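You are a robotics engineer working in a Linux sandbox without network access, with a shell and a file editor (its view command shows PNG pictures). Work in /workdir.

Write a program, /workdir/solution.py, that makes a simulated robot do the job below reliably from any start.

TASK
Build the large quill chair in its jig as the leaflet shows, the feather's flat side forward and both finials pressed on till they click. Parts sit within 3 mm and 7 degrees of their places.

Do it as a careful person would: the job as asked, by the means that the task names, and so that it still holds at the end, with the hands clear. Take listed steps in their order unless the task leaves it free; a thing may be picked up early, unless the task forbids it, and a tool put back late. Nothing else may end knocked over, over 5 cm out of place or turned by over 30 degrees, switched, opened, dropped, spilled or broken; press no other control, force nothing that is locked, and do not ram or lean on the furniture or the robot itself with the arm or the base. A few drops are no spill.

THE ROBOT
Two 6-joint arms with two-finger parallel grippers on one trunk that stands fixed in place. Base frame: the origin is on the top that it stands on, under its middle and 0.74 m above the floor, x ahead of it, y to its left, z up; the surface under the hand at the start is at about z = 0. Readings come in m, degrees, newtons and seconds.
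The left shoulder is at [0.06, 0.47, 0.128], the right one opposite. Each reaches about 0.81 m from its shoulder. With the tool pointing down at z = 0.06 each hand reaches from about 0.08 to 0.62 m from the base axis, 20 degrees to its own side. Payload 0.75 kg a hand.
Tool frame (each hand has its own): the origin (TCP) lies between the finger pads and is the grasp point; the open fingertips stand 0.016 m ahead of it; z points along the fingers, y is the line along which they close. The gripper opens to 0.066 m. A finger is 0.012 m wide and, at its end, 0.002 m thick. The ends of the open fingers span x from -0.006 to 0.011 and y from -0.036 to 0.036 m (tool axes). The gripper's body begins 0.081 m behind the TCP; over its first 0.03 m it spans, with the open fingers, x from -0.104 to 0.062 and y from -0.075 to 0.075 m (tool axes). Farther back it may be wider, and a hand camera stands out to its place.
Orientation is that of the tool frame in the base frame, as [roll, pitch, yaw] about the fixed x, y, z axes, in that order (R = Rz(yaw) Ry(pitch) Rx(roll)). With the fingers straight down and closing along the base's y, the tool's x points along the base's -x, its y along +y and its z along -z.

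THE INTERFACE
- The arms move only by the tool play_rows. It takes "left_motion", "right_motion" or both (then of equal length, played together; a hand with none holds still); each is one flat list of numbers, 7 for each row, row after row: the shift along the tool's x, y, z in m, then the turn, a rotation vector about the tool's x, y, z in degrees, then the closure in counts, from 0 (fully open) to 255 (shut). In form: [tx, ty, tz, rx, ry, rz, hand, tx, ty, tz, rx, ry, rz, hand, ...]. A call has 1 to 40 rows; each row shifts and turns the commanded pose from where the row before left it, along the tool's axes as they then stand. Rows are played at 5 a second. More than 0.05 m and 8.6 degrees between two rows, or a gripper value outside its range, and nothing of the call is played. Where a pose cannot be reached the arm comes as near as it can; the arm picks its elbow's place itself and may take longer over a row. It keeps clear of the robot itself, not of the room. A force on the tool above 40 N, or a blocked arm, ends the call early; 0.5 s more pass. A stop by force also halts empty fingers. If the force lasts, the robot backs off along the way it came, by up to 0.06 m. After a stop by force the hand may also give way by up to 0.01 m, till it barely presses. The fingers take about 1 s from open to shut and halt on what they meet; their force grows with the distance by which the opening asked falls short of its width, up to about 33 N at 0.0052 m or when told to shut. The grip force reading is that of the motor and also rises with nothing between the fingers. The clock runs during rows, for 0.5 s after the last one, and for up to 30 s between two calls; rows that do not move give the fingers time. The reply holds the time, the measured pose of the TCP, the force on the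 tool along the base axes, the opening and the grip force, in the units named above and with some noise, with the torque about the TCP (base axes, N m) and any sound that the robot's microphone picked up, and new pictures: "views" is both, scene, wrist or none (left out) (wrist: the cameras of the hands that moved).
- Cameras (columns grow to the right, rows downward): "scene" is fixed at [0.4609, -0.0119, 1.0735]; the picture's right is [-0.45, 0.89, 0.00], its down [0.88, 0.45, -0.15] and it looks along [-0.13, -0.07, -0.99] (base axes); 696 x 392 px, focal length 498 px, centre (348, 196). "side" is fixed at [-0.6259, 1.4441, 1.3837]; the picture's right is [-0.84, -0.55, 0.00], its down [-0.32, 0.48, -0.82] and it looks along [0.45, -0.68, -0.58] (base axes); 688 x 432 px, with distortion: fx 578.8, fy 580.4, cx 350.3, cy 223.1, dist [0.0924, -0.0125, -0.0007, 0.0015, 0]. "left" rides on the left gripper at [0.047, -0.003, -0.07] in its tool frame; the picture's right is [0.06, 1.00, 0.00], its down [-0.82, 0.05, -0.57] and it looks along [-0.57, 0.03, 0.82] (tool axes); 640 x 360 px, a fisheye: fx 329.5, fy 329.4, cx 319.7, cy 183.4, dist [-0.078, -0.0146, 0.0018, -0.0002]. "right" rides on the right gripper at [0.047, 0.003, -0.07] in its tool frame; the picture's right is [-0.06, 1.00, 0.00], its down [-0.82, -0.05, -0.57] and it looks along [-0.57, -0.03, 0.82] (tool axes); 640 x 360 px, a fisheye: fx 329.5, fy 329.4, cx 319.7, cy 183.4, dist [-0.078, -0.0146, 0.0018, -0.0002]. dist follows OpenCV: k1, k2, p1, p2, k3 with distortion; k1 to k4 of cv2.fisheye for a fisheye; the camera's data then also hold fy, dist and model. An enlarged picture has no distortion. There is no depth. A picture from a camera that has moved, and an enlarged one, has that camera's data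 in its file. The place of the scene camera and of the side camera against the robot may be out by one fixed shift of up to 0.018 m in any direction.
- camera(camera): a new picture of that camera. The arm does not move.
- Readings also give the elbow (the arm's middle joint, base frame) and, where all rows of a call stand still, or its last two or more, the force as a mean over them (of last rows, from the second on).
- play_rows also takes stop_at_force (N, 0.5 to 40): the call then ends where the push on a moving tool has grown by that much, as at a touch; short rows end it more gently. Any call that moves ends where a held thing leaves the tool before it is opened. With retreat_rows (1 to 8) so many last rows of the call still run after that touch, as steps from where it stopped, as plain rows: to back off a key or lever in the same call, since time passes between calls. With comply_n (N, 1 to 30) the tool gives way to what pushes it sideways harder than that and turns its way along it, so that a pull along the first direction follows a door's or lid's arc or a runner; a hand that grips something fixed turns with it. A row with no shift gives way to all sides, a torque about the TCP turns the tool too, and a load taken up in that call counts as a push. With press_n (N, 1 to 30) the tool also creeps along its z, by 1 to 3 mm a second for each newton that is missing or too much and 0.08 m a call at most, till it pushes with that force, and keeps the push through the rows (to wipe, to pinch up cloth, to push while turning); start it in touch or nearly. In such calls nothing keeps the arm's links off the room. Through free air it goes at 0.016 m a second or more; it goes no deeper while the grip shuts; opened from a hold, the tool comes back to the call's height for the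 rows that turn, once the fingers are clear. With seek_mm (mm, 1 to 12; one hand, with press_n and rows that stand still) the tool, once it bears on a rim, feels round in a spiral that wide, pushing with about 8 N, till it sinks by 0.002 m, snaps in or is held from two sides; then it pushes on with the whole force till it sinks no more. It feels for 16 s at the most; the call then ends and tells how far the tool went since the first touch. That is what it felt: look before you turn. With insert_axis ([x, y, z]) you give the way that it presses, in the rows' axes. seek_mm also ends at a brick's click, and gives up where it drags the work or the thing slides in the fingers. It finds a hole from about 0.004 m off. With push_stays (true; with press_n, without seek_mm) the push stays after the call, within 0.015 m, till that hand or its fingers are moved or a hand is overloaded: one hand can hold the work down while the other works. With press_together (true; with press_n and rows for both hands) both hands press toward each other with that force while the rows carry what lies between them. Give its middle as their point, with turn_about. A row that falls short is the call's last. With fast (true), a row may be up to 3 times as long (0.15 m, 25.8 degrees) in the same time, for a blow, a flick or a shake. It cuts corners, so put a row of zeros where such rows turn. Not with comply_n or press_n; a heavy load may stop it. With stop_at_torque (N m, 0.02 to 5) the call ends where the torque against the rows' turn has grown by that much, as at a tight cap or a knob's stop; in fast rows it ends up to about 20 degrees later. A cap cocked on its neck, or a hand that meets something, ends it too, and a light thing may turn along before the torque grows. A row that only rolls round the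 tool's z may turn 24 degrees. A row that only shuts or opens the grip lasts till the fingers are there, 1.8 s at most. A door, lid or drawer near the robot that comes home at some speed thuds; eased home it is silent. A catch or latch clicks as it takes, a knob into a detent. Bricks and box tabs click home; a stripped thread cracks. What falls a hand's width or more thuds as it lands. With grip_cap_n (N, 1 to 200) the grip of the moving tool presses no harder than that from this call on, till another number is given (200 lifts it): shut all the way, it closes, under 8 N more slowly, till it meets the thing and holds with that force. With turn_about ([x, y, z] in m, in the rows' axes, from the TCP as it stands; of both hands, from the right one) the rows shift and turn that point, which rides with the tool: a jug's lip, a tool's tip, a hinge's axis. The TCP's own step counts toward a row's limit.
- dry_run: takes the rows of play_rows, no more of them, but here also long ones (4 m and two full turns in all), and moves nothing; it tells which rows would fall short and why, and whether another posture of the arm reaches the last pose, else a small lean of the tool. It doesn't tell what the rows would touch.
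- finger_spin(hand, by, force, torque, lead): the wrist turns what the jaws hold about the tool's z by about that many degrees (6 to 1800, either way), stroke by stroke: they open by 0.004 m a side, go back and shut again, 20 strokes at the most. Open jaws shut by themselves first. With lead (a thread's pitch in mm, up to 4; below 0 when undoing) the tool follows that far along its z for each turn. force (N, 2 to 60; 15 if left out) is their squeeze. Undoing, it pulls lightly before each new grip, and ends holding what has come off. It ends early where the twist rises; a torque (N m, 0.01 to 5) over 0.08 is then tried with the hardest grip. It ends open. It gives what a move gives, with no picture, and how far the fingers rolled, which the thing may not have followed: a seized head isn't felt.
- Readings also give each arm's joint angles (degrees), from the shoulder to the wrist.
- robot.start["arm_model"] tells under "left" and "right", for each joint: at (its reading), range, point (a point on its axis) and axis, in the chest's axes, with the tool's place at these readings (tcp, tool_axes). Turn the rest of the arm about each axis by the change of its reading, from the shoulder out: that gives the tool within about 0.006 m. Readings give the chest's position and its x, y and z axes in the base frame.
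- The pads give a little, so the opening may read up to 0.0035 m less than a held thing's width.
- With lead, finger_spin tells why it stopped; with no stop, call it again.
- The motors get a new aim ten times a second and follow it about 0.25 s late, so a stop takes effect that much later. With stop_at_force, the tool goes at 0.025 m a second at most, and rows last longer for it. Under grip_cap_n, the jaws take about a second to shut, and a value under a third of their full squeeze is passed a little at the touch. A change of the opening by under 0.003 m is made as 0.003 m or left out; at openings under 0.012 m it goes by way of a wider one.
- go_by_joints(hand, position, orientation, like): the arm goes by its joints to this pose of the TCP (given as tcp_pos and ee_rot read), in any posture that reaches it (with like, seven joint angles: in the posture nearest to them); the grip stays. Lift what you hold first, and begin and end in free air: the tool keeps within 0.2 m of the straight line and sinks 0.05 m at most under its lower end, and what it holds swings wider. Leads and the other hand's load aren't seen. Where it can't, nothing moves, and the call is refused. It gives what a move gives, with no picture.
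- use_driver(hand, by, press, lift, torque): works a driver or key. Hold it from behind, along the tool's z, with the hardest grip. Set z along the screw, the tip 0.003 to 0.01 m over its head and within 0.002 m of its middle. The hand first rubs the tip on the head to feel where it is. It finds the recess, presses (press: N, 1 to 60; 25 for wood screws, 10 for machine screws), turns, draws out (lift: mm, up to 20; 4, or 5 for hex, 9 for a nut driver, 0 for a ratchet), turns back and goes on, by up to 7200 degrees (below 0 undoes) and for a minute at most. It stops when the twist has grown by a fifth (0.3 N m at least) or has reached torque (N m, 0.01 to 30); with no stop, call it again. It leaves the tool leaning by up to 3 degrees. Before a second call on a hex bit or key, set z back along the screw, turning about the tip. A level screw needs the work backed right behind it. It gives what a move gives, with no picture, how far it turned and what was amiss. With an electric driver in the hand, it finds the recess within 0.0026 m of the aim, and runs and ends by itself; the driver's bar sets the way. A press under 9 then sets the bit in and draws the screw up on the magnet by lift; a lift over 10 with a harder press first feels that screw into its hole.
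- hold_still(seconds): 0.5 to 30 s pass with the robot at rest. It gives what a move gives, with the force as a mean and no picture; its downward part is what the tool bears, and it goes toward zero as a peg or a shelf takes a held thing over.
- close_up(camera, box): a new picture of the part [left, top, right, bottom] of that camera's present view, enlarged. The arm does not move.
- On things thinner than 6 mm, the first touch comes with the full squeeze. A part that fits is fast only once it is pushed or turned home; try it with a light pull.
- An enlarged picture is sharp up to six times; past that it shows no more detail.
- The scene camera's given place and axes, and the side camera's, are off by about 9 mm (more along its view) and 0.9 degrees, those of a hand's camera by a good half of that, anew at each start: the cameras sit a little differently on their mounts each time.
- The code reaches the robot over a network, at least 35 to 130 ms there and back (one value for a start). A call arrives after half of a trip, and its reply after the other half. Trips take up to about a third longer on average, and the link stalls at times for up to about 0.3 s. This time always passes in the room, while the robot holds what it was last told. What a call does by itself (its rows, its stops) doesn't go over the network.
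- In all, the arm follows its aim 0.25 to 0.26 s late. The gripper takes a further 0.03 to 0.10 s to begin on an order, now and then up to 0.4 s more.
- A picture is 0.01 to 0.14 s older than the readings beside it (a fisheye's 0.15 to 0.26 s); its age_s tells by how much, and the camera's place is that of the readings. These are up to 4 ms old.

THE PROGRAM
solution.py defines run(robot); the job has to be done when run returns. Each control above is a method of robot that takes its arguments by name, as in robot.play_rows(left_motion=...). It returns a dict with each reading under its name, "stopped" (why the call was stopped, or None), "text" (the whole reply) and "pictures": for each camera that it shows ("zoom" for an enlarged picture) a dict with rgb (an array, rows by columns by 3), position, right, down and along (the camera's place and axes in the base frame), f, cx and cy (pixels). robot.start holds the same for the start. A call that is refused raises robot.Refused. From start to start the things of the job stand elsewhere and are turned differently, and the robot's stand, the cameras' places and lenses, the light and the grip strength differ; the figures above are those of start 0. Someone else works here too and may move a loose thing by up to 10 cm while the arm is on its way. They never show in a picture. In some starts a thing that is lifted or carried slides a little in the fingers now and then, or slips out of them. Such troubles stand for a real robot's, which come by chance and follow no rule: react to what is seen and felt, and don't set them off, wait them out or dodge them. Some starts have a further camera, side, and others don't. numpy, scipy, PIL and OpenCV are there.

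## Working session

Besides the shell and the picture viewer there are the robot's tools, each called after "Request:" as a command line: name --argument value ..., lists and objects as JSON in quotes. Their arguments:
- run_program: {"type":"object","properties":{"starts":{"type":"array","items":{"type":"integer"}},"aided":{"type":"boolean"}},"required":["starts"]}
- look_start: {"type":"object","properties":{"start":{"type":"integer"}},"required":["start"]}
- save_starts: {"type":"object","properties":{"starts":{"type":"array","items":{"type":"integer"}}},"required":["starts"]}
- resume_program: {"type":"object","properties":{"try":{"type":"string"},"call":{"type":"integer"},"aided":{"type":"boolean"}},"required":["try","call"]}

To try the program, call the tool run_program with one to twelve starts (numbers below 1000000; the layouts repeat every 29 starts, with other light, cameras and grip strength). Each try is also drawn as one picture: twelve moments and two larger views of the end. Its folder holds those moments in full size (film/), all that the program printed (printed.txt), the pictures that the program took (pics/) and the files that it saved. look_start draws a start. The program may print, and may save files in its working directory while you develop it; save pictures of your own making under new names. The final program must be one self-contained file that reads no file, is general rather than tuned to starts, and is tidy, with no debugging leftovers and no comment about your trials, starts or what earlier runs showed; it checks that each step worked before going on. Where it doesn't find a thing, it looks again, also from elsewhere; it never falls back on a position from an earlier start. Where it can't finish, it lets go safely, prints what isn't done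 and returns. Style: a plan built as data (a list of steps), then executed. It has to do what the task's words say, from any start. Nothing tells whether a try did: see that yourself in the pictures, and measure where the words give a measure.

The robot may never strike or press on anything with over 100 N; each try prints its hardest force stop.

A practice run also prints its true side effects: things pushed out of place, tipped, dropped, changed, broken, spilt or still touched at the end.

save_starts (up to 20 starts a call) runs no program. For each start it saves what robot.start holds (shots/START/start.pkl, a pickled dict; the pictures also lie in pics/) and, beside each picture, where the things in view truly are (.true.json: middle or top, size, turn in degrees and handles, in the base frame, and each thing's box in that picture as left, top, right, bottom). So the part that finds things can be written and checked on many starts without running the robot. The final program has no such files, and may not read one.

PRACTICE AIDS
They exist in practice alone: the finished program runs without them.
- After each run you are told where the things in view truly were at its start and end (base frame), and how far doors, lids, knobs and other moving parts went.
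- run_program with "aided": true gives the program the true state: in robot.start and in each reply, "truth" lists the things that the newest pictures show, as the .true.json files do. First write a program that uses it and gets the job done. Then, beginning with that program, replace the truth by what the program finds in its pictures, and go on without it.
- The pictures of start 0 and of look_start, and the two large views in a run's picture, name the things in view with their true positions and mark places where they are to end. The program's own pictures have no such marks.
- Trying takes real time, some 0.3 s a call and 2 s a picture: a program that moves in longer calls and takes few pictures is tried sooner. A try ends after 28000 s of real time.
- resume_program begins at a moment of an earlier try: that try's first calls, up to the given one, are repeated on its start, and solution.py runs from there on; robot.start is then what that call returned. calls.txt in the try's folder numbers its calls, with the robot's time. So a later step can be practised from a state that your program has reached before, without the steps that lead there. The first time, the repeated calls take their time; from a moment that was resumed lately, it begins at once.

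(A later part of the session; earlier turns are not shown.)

```bash
cd /workdir/dev; cat p6_job.py
```

```text
# ---------------------------------------------------------------- handling parts

PAD = np.array([2.8, 0, 8])
ATTEMPTS = 8
AJAR, EDGE = 6, np.array([-14.5, 0, -18])  # The opening of fingers that only push, and their point that does.
Grasp = collections.namedtuple("Grasp", "arm hold width approach opening twin short cost")
Grasp.__doc__ = """An arm; its tool's pose in the part's frame and the width between the fingers, once shut and on the
way in; the twin of the goal that the part goes to; how far short of it the fingers let go; how awkward it all is."""
Bearing = collections.namedtuple("Bearing", "tool way cost")
Bearing.__doc__ = """How a hand holds the chair down: its tool's pose, the way out and how awkward it is."""
# Ways in where room is tight: the hand comes askew (closing squares the part) or less wide open (mm to spare).
KNACKS = [(np.eye(3), 13), (np.eye(3), 7)] + [
    (rot(axis, side * angle * DEG), spare) for axis, angle, spare in ((Y, 8, 10), (X, 8, 10), (Z, 20, 14), (Z, 45, 22))
    for side in (1, -1)]


def settled(place):
    """A pose made upright if it leans by less than pictures can tell."""
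    return flat(*place[:3, 3], yaw_of(place)) if lean_of(place) < 1.8 * DEG else place


def clear_bearings(bearings, top, bottom, margin):
    """Those of the bearings that keep a margin from a hand which goes down from top to bottom."""
    for bearing in bearings:
        pairs = [(bearing.tool, bottom), (bearing.tool, lifted(top, 24))] + [(t, backed(bottom, 35)) for t in bearing.way]
        if all(hands_apart((a, AJAR), (b, 35)) > margin for a, b in pairs):
            yield bearing


def grip_doubt(hold, shift, turn):
    """The covariance of a part's pose from deviations along and about the gripping pads' axes."""
    j = carry(hold @ pose(PAD))
    return j @ spread(shift, turn) @ j.T


class Builder(Bench):
    """Finds, takes, fits and checks the parts."""

    def __init__(self, robot):
        super().__init__(robot)
        self.done, self.losses = {"jig": self.jig}, 0

    # ------------------------------------------------------------ finding

    def leaf_through(self, part, album):
        """The places at which the pictures seem to show a part, the likeliest first."""
        ground, found = self.ground(part), []
        for arm, picture, place in album:
            view = View(picture, place)
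            block_fingers(view, arm.eye, 66)
            found.append(self.spot(arm, [view], part, ground))
            if found[-1][0] > 0.8:
                break
        return [place for score, place in sorted(found, key=lambda f: -f[0]) if score > 0.42]

    def inspect(self, arm, views, part):
        """Make sure of a loose part's pose from close by; False if it is not about there."""
        if part.name in RODS and lean_of(part.pose) < 20 * DEG:
            return self.measure(arm, views, part, [part.pose], spread((0.5, 0.5, 3), 1.5), 9) > 0.5
        ground = self.ground(part)
        ground = ground[np.linalg.norm((ground - part.centre())[:, :2], axis=1) < 22]
        score, place = self.spot(arm, views, part, ground)
        if score > 0.5:
            self.refine(arm, views, part, place, self.lying_doubt(part))
        return score > 0.5

    def view_closely(self, part, turn=0):
        """Bring a camera near a part's believed place and look at it."""
        at = part.centre()
        lean = 35 if at[2] > 45 else 0
        for arm in sorted(self.arms, key=lambda a: norm(apply(a.stand, a.shoulder) - at)):
            if not arm.held and self.gaze(arm, at, 125 + 1.2 * part.radius, turn * arm.side, lean):
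                return arm, self.look(arm, [(at, part.radius + 12)], [part])
        raise Trouble(f"no camera gets near the {part.name}")

    def find(self, part):
        """Find a loose part: at its believed place, in the last picture, or by looking round again."""
        def places():
            if part.pose is not None:
                yield part.pose
            part.pose = None
            yield from self.leaf_through(part, self.album[-1:])[:1]
            for shift in (0, 1):
                self.album = []
                for arm in self.arms:
                    self.scan(arm, shift)
                yield from self.leaf_through(part, self.album)[:3]

        for place in places():
            part.pose, part.cov = place, self.lying_doubt(part)
            arm, views = self.view_closely(part)
            if self.inspect(arm, views, part):
                return
            self.album.append((arm, views[0].picture, views[0].pose))
            part.pose = None
        raise Trouble(f"the {part.name} is not to be found")

    # ------------------------------------------------------------ choosing a grasp

    def seating(self, step, height):
        """The part's level pose when its underside is at that height of what it goes on."""
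        things = {"mat": self.mat, **self.done}
        at = np.array([apply(settled(things[name].pose), (x, y, height)) for name, x, y in step.onto])
        own, middle = np.array(step.own, float), at.mean(0)
        yaw = wrap(yaw_of(things[step.onto[0][0]].pose), np.pi)
        if len(own) > 1:
            yaw = np.angle(np.sum((at - middle)[:, :2] @ (1, 1j) * (own @ (1, -1j))))
        return flat(*middle, yaw)

    def choose(self, part, mouth, home, knack=KNACKS[0], bearings=None):
        """The best way to take a part and bring it by way of the mouth (None: nowhere) to its home, or None.
        If bearings are given, it has to leave room for one of the other arm's."""
        def approach(place, hold):
            grip = pose(apply(place @ hold, PAD))
            return grip @ pose(r=knack[0]) @ inv(grip) @ place @ hold

        def easiest(arm, place, hold, aim=np.matmul):
            postures = [arm.solve(inv(arm.stand) @ aim(twin, hold)) for twin in part.twins(place)]
            costs = [strain(q) + 30 * (twin @ hold)[2, 1] ** 2 if arm.allows(q) else np.inf
                     for q, twin in zip(postures, part.twins(place))]
            return [(costs[k], k) for k in np.argsort(costs)[:7] if costs[k] < 14]

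        @functools.lru_cache(None)
        def taking(k, twin):
            arm, hold, width = holds[k]
            tool = approach(part.twins(part.pose)[twin], hold)
            if not arm.reaches(tool, backed(tool, 35), lifted(tool, 30)):
                return np.inf
            room = self.clearance(arm, tool, width, ignore=[part])
            for back in (0, 10, 22, 35):
                if room > 0:
                    room = min(room, self.clearance(arm, backed(tool, back), min(66, width + knack[1])) - back / 15)
            return 2 * np.exp(-room / 2) if room > 0 else np.inf

        @functools.lru_cache(None)
        def fitting(k, twin):
            if mouth is None:
                return 0, 0
            arm, hold, width = holds[k]
            top, bottom = (part.twins(place)[twin] @ hold for place in (mouth, home))
            depth = norm(top[:3, 3] - bottom[:3, 3])
            for short in np.arange(0, max(0.6 * depth, 3) if depth > 30 or part.name == "pad" else 1, 2 + depth // 25):
                tool = lifted(bottom, short)
                if not arm.reaches(tool, backed(tool, 35), lifted(top, 24)):
                    continue
                way = (tool, lifted(tool, (depth - short) / 2), lifted(top, 10), backed(tool, 15), backed(tool, 35))
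                room = min(self.clearance(arm, t, min(66, width + 8), ignore=[part]) for t in way)
                if room > 0.5 and (not bearings or any(clear_bearings(bearings[self.other(arm)], top, bottom, 30))):
                    return 3 * np.exp(-room / 3) + short / 15, short
            return np.inf, 0

        holds, options = [], []
        for arm, (point, angle, width, leans, drawback, *roll) in itertools.product(self.arms, part.handles):
            for lean in leans:
                hold = pointing(point, angle * DEG, lean * DEG) @ flat(0, 0, 0, sum(roll) * DEG)
                picks = easiest(arm, part.pose, hold @ pose(-PAD), approach)
                places = easiest(arm, mouth, hold @ pose(-PAD)) if picks and mouth is not None else [(0, 0)]
                for deep in (8,) if part.name in RODS and lean_of(part.pose) < 1 else (8, 6, 4.5, 3.5):
                    shifted = hold @ pose(-PAD - (0, 0, 8 - deep))
                    foot = apply(inv(shifted @ arm.eye), (0, 0, 0))
                    blind = max(0, np.arctan2(abs(foot[1]), foot[2]) / DEG - 24) / 3 if part.turns == 24 else 0
                    holds.append((arm, shifted, width))
                    base = drawback + 0.25 * (8 - deep) + blind + (lean / 45) ** 2 + RANDOM.uniform(0, 3 * part.mishaps)
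                    options += [(base + a + 1.5 * b, len(holds) - 1, i, j) for a, i in picks for b, j in places
                                if i == j or not part.mounted]
        best = (np.inf,)
        for base, k, i, j in sorted(options):
            if base > best[0]:
                break
            if taking(k, i) < np.inf:
                best = min(best, (base + taking(k, i) + fitting(k, j)[0], k, i, j))
        if best[0] == np.inf:
            return None
        cost, k, i, j = best
        arm, hold, width = holds[k]
        hold = part.twins(np.eye(4))[i] @ hold
        return Grasp(arm, hold, width, inv(part.pose) @ approach(part.pose, hold), min(66, width + knack[1]),
                     (j - i) % part.turns, fitting(k, j)[1], cost)

    def route(self, step, part):
        """A grasp that takes the part home, or one and a place to lay it from where that is much easier."""
        mouth, home, bearings = self.seating(step, step.gates[0]), self.seating(step, step.home), self.bearings(step)
        lying, places = part.pose, list(itertools.islice(self.free_places(part), 30))

        @functools.lru_cache(None)
        def handy(k):
            part.pose = places[k]
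            onward = self.choose(part, mouth, home, bearings=bearings)
            part.pose = lying
            return onward and onward.cost < 8

        for knack in KNACKS:
            direct = self.choose(part, mouth, home, knack, bearings)
            if direct and (direct.cost < 11 or part.name in RODS):
                return direct, None
            if not direct and not self.choose(part, None, None, knack):
                continue
            for k, place in enumerate(places):
                grasp = handy(k) and self.choose(part, lifted(place, 5), place, knack)
                if grasp and (not direct or grasp.cost < direct.cost + 2):
                    return grasp, part.twins(place)[grasp.twin]
            if direct:
                return direct, None
        raise Trouble(f"there is no way to take the {part.name}")

    def free_places(self, part):
        """Poses in which a part could lie on the mat, clear of all else; those near the jig's front first."""
        spots = grid(np.arange(-135, 61, 32.5), np.arange(-360, 361, 30), [MAT])
        fixtures = Shape()
        fixtures.boxes = self.mat.shape.boxes[1:]
        others = [(fixtures, np.eye(4))] + [(p.shape, inv(p.pose)) for p in self.standing() if p is not part]
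        turns = np.arange(0, 360 / (part.turns if part.turns < 24 else 1), 45) * DEG
        while len(spots):
            spot = spots[np.argmin(np.hypot(spots[:, 0] + 100, np.abs(spots[:, 1]) - 170))]
            places = [flat(*spot, turn) @ part.rest for turn in turns]
            places = [p for p in places if min(s.gap(apply(back @ p, part.hull)).min() for s, back in others) > 12]
            yield from places
            spots = spots[np.linalg.norm(spots - spot, axis=1) > (70 if places else 1)]

    # ------------------------------------------------------------ taking and laying down

    def grab(self, part, grasp):
        """Close the fingers on a part and measure how it sits in them."""
        arm, hold = grasp.arm, grasp.hold
        self.make_way(arm)
        arm.grip(grasp.opening)
        self.travel(arm, arm.reach(backed(part.pose @ grasp.approach, 35)))
        views = self.look(arm, [(part.centre(), part.radius)], [part])
        believed = part.pose
        if self.refine(arm, views, part, part.pose, part.cov + spread((0.5, 0.5, 0.1), 1)) < 0.45:
            part.pose = believed
            raise Trouble(f"the {part.name} is not where it was")
        if part.turns == 24:
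            m = believed[:3, :3].T @ part.pose[:3, :3]
            part.pose = part.pose @ flat(0, 0, 0, np.arctan2(m[0, 1] - m[1, 0], m[0, 0] + m[1, 1]))
        tool = part.pose @ grasp.approach
        arm.creep(backed(tool, 16) if part.name in RODS else lifted(tool, 16), 5)
        arm.settle(lifted(tool, 0.5), PAD, 1.4, 1.6)
        arm.grip(0)
        arm.play([arm.order] * 2)
        if not -5 < arm.width - grasp.width < 2.5:
            raise Trouble(f"the fingers close to {arm.width:.0f} mm on the {part.name}")
        views = self.look(arm, [(part.centre(), part.radius)], [part], touching=True)
        tool = views[0].pose @ inv(arm.eye)
        off = to_twist(inv(tool @ pose(PAD)) @ part.pose @ hold @ pose(PAD)) * (0, 1, 0, 1, 0, 1)
        squared = tool @ pose(PAD) @ from_twist(-off) @ inv(tool @ pose(PAD)) @ part.pose
        self.measure(arm, views, part, [squared], grip_doubt(hold, (0.4, 1, 0.4), (1, 0.6, 1)), 9)
        part.anchor = part.pose = inv(views[0].pose) @ part.pose
        part.rides, part.mounted, arm.held = True, False, part

    def check_hold(self, arm, views):
        """Measure how the held part sits in the fingers: it may have slid between the pads, rolled or swung round."""
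        part, pad, fits = arm.held, inv(arm.eye) @ pose(PAD), []
        far, near, rolls = np.arange(-12, 12.1), np.arange(-4, 4.1, 2), np.arange(-4, 5) * min(5 * DEG, 2 / part.radius)

        def moves(*ranges):
            return pad @ from_twists(grid(*ranges)) @ inv(pad)

        def searches():
            part.pose, swings = part.anchor, np.arange(-20, 21, 2) * DEG
            yield self.likely(arm, views[0], part, moves(far, [0], far, [0], swings, [0]), 2), (0.7, 1.5, 0.7)
            yield self.likely(arm, views[0], part, moves(near, [0], near, rolls, rolls, rolls), 2), 4
            if max(share for share, _ in fits) < 0.5:
                yield moves([0], [0], [0], [0], 4 * swings, [0]) @ part.anchor, (1, 5, 1)

        for starts, turn in searches():
            share = self.measure(arm, views, part, starts, grip_doubt(inv(arm.eye @ part.anchor), 0.5, turn))
            fits.append((share, part.pose))
            if share > 0.66:
                break
        share, part.pose = max(fits, key=lambda f: f[0])
        if arm.width < 3 or share < 0.4:
            part.pose = part.anchor
            raise Trouble(f"the {part.name} is not seen in the fingers")
        if share > 0.55 and np.abs(apply(part.pose, part.hull) - apply(part.anchor, part.hull)).max() > 2.5:
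            part.anchor = part.pose

    def let_go(self, arm, place):
        """Open the fingers and draw them back from the part, which is then believed to be at the place."""
< truncated lines 280-351 >
..."there is no way to hold the chair down")
        name, spot, force = step.steadied
        before = apply(self.done[name].pose, spot)
        arm.grip(AJAR)
        self.travel(arm, arm.reach(bearing.way[0]))
        self.look(arm)
        tool, arm.steadies = pose(apply(self.done[name].pose, spot) - before) @ bearing.tool, True
        arm.settle(lifted(tool, 9), EDGE, 2, 3)
        arm.press(tool, EDGE, force)
        self.loosen(1.5, 1)
        miss = apply(arm.tool(), EDGE) - apply(tool, EDGE)
        if norm(miss[:2]) > 9 or not -7 < miss[2] < 6:
            raise Trouble(f"the {arm.hand} hand does not bear on the {name}")

    def stop_steadying(self):
        for arm in self.arms:
            if arm.steadies:
                arm.steadies = False
                arm.glide(lifted(arm.tool(), 18), pace=4, free=False)
                arm.glide(backed(arm.tool(), 90), pace=10)
                self.loosen(1.5, 1)

    def loosen(self, shift, turn):
        """Allow that the parts of the chair may have moved a little."""
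        for part in self.done.values():
            part.cov = part.cov + spread((shift, shift, shift / 6), turn)

    # ------------------------------------------------------------ after a mishap

    def off_mouth(self, step, arm):
        """How far the held part is beside, and how far above, the mouth of its place."""
        off = (arm.camera() @ arm.held.pose - self.seating(step, step.gates[0]))[:3, 3]
        return norm(off[:2]), off[2]

    def put_back(self, step, arm):
        """Return the held part to where it was taken from, or to a free place."""
        part = arm.held
        if part.name in RODS and lean_of(part.origin) < 20 * DEG:
            x, y, z = part.origin[:3, 3]
            top = next(box[1, 2] for box in self.mat.shape.boxes[1:3] if box[0, 1] * y > 0)
            Fitting(self, Step("rack", part.name, [("mat", x, y)], MIDDLE, [top], z), arm).run()
            part.mounted = False
            return
        for place in itertools.chain([part.origin], itertools.islice(self.free_places(part), 20)):
            for twin in part.twins(place):
                tool = twin @ inv(arm.eye @ part.pose)
                if arm.reaches(tool, lifted(tool, 20)) and self.clearance(arm, tool, arm.width + 9) > 0:
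                    return self.lay_down(arm, twin)
        raise Trouble(f"there is no place to lay the {part.name}")

    def set_down(self, step, arm):
        """Lower the held part onto the mat just as it hangs."""
        part = arm.held
        hanging = pose(r=(arm.camera() @ part.pose)[:3, :3])
        points = apply(hanging, part.hull)
        for place in itertools.islice(self.free_places(part), 0, 160, 4):
            place = pose((*(apply(place, part.middle) - points.mean(0))[:2], MAT + 1 - points[:, 2].min())) @ hanging
            tool = place @ inv(arm.eye @ part.pose)
            if arm.reaches(tool, lifted(tool, 20)) and self.clearance(arm, tool, arm.width + 9) > 0:
                self.travel(arm, arm.reach(lifted(tool, 20)))
                arm.creep(tool, free=False)
                return self.let_go(arm, place)
        raise Trouble(f"there is no place to set the {part.name} down")

    def release(self, step, arm):
        """Open the fingers where they are."""
        arm.held.mounted = self.off_mouth(step, arm)[0] < 30
        self.let_go(arm, arm.camera() @ arm.held.pose)

    def open_up(self, step, arm):
        """Draw an empty hand back from what it is near."""
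        if self.clearance(arm, arm.tool(), arm.width) < 12 or arm.closure == 255:
            arm.grip(min(66, arm.width + 12 * (arm.closure == 255)))
            self.back_off(arm)

    def draw_off(self, step, arm):
        """Lift the held part clear of its place; False if it is gone, threaded on or clicked home."""
        arm.play([arm.order] * 4)
        beside, above = self.off_mouth(step, arm)
        if arm.width < 3 or beside < 8 and above < -2 and (arm.snapped or not step.clicks):
            return False
        if beside < 20 and above < 10:
            arm.glide(lifted(arm.tool(), 16 - above), pace=4, free=False)
        return True

    def recover(self, step):
        """Leave both hands empty and clear."""
        for arm in [arm for arm in self.arms if not arm.steadies]:
            for remedy in (self.put_back, self.set_down, self.release, self.open_up):
                try:
                    due = bool(arm.held) != (remedy == self.open_up)
                    if due and (remedy in (self.release, self.open_up) or self.draw_off(step, arm)):
                        remedy(step, arm)
                except Trouble as trouble:
                    print(f"{step.name}: {trouble}")
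        self.stop_steadying()

    # ------------------------------------------------------------ checking and building

    def is_home(self, step, part):
        """Whether the part is believed to be in its place. A finial makes the chair top-heavy, so from the
        first one on, only a misfit near the limit is worth touching."""
        shift, lean, turn = (2.8, 6, 6) if any(p.clicked for p in self.parts) else (2.3, 4, 3.5)
        off = inv(self.seating(step, step.home)) @ part.pose
        turned = abs(wrap(yaw_of(off), 2 * np.pi / part.turns)) if part.turns < 24 else 0
        unclicked = step.clicks and not part.clicked and off[2, 3] > 0.7
        return norm(off[:3, 3]) < shift and lean_of(off) < lean * DEG and turned < turn * DEG and not unclicked

    def sits(self, step, part, near=None):
        """Look whether a mounted part is home: with the arm that is near it, or else from elsewhere.
        The feather's turn shows only from the side. A part that is not seen there counts as loose again."""
        self.loosen(0.3, (0.2, 0.2, 0.5))
        swivels = part.name == "feather"
        moves = from_twists(grid([0], [0], np.arange(-6, step.gates[0] - step.home + 3, 0.7), [0], [0],
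                                 np.arange(-24, 25, 4) * DEG if swivels else [0]))
        for turn in (0, 15, -15) if swivels else (None, 40, -10) if near else (0, 40, -30):
            part.pose = self.seating(step, step.home)
            if turn is None:
                arm, views = near, self.look(near, [(part.centre(), part.radius)], [part])
            else:
                arm, views = self.view_closely(part, turn)
            part.pose = home = self.seating(step, step.home)
            starts = self.likely(arm, views[0], part, home @ moves @ inv(home), 1.5)
            share = self.measure(arm, views, part, starts, spread((0.3, 0.3, 2), (1.5, 1.5, 8 if swivels else 1.5)))
            if share > 0.45 and part.cov[5, 5] < (2 * DEG) ** 2:
                return self.is_home(step, part)
        part.mounted, part.pose = False, None
        return False

    def review(self, plan):
        """Look the chair over from both sides; the steps whose parts have left their places are no longer done.
        A part is taken to be in place as long as a later one that rests on it, or shuts it in, is."""
        steps, evidence = [step for step in plan if step.name in self.done], collections.Counter()
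        low, middle, high = apply(self.jig.pose, [(0, 0, 65), (20, 0, 125), (42, 0, 175)])
        for arm in self.arms if steps else ():
            self.loosen(0.6, 0.6)
            if self.gaze(arm, middle, 270, -15 * arm.side, 30):
                self.look(arm, [(low, 65), (high, 65)])
                for name, part in self.done.items():
                    evidence[name] += part.matched - 0.3 * part.seen
        kept, lost = [], []
        for step in reversed(steps):
            part = self.done[step.name]
            shut_in = any(later.onto == step.onto or step.name in [name for name, _, _ in later.onto] for later in kept)
            plain = part.name != "feather" and evidence[step.name] > -8 and self.is_home(step, part)
            if shut_in or plain or self.sits(step, part):
                kept.append(step)
            else:
                lost.append(step)
                del self.done[step.name]
        self.losses += len(lost)
        if self.losses > 2:
            raise Trouble("the chair has come apart")
        return lost

    def perform(self, step, part):
        """Fetch a part, or take hold of it again on the chair, and fit it; True if it is then seen to be home."""
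        if part.mounted and self.sits(step, part):
            return True
        grasp = self.regrip(step, part) if part.mounted else self.fetch(step, part)
        fitting = Fitting(self, step, grasp.arm, grasp.twin, grasp.short)
        if step.steadied:
            self.steady(fitting)
        fitting.run()
        self.stop_steadying()
        home = self.sits(step, part, grasp.arm)
        if not part.mounted:
            raise Trouble(f"the {part.name} is not seen in its place")
        return home

    def build(self, plan):
        """Do the first step that is not done, till none is left and the whole chair looks right."""
        while self.undone(plan) or self.review(plan):
            step = self.undone(plan)[0]
            alike = [s for s in plan if s.kind == step.kind]
            part = [p for p in self.parts if p.name == step.kind][alike.index(step)]
            part.tries += 1
            if part.tries > ATTEMPTS:
                raise Trouble(f"the {step.name} could not be fitted")
            try:
                if self.perform(step, part):
                    self.done[step.name] = part
            except Trouble as trouble:
                print(f"{step.name}: {trouble}")
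                part.mishaps += 1
                self.recover(step)
                self.review(plan)

    def undone(self, plan):
        return [step for step in plan if step.name not in self.done]

    def take_stock(self):
        self.survey()
        for part in self.parts:
            if part.pose is None:
                found = self.leaf_through(part, self.album)
                if found:
                    part.pose, part.cov = found[0], self.lying_doubt(part)


class Fitting:
    """Threads a held part through its gates and brings it home. Heights are those of the step."""

    def __init__(self, builder, step, arm, twin=0, short=0):
        self.builder, self.step, self.arm, self.part = builder, step, arm, arm.held
        self.twin, self.bottom = twin, step.home + short
        self.now, self.tilt = self.height(arm.camera()), 0

    def place(self, height):
        return self.part.twins(self.builder.seating(self.step, height))[self.twin]

    def tool(self, height):
        return self.place(height) @ inv(self.arm.eye @ self.part.pose)

    def foot(self):
        return (self.arm.eye @ self.part.pose)[:3, 3]

    def height(self, camera):
        """The height of the part's highest hole or peg."""
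        points = apply(camera @ self.part.pose, [(x, y, 0) for x, y in self.step.own])
        return points[:, 2].max() - self.place(0)[2, 3]

    def look(self, touching=True):
        radius = 18 if self.part.radius < 14 or self.part.name in RODS else 0.8 * self.part.radius
        spot = self.place(min(self.now, self.step.gates[0]))[:3, 3], radius
        views = self.builder.look(self.arm, [spot], touching=touching)
        self.builder.check_hold(self.arm, views)
        if self.step.steadied and not touching:
            target = self.builder.done[self.step.onto[0][0]]
            self.builder.refine(self.arm, views, target, target.pose, spread((2, 2, 0.3), 1))
        self.now, self.tilt = self.height(views[0].pose), lean_of(views[0].pose @ self.part.pose)
        if self.tilt > 22 * DEG:
            raise Trouble(f"the {self.part.name} has turned in the fingers")

    def creep(self, height, free=False):
        self.arm.creep(self.tool(height), free=free)
        self.now = self.height(self.arm.camera())

    def press(self, height, force, keep=1.0, pace=1.5):
        self.arm.press(self.tool(height), self.foot(), force, keep, pace)
        self.now = self.height(self.arm.camera())

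    def passes(self, gate):
        """Try to get through a gate: a loose sleeve by its own way down, a close fit under a light push."""
        loose = len(self.step.gates) > 1
        for force in (0, 0, 5) if loose else (5, 7):
            if force:
                self.press(min(gate - 1.5, self.now), force)
            else:
                self.creep(min(gate, self.now) - 6)
            if gate - self.bottom > 10 or self.step.clicks:
                self.look()
                if self.tilt > 4 * DEG:
                    break
            if self.now < gate - 3.2 or not loose and self.now > gate - 0.7:
                break
        return self.now < gate - 3.2

    def slides_home(self):
        while self.now > self.bottom + 20:
            before = self.now
            self.creep(before - 16)
            if self.now > before - 9:
                self.press(self.now, 6)
                self.look()
                if self.now > before - 6:
                    return False
        if self.bottom > self.step.home or not self.step.forces:
            self.creep(self.bottom + 2)
            return True
        for force in self.step.forces:
            self.press(max(self.bottom, self.now - 2) if self.step.clicks else self.bottom, force, 1.2 / force, 2.5)
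            if not self.arm.snapped:
                self.look()
            if self.arm.snapped if self.step.clicks else self.now < self.bottom + 2.2:
                return True
            if self.tilt > 12 * DEG or self.now < self.bottom - 3:
                return False
        return self.step.clicks

    def run(self):
        arm, gates = self.arm, self.step.gates
        arm.snapped, passed = False, sum(self.now < gate - 3.2 for gate in gates)
        if norm((arm.camera() @ self.part.pose - self.place(self.now))[:2, 3]) > 15:
            self.builder.travel(arm, arm.reach(self.tool(gates[0] + 24)))
            self.creep(gates[0] + 15, free=True)
            passed = 0
        elif not passed:
            self.creep(gates[0] + 9)
        for attempt in range(1, 13):
            for gate in gates[passed:]:
                if not passed:
                    self.look(touching=False)
                aside = 0.8 if self.part.name == "pad" else 1.3
                arm.settle(self.tool(min(self.now, gate + 5) if passed else gate + 5), self.foot(), aside, 2.5)
                self.now = self.height(arm.camera())
                if not self.passes(gate):
                    break
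                passed += 1
            if passed == len(gates) and self.slides_home():
                self.part.mounted, self.part.clicked = True, self.part.clicked or arm.snapped
                return self.builder.let_go(arm, self.place(self.step.home))
            passed = 0 if attempt % 3 == 0 else min(passed, len(gates) - 1)
            self.creep(max(self.now + 4, gates[passed] + 9))
        raise Trouble(f"the {self.part.name} does not go in")
```

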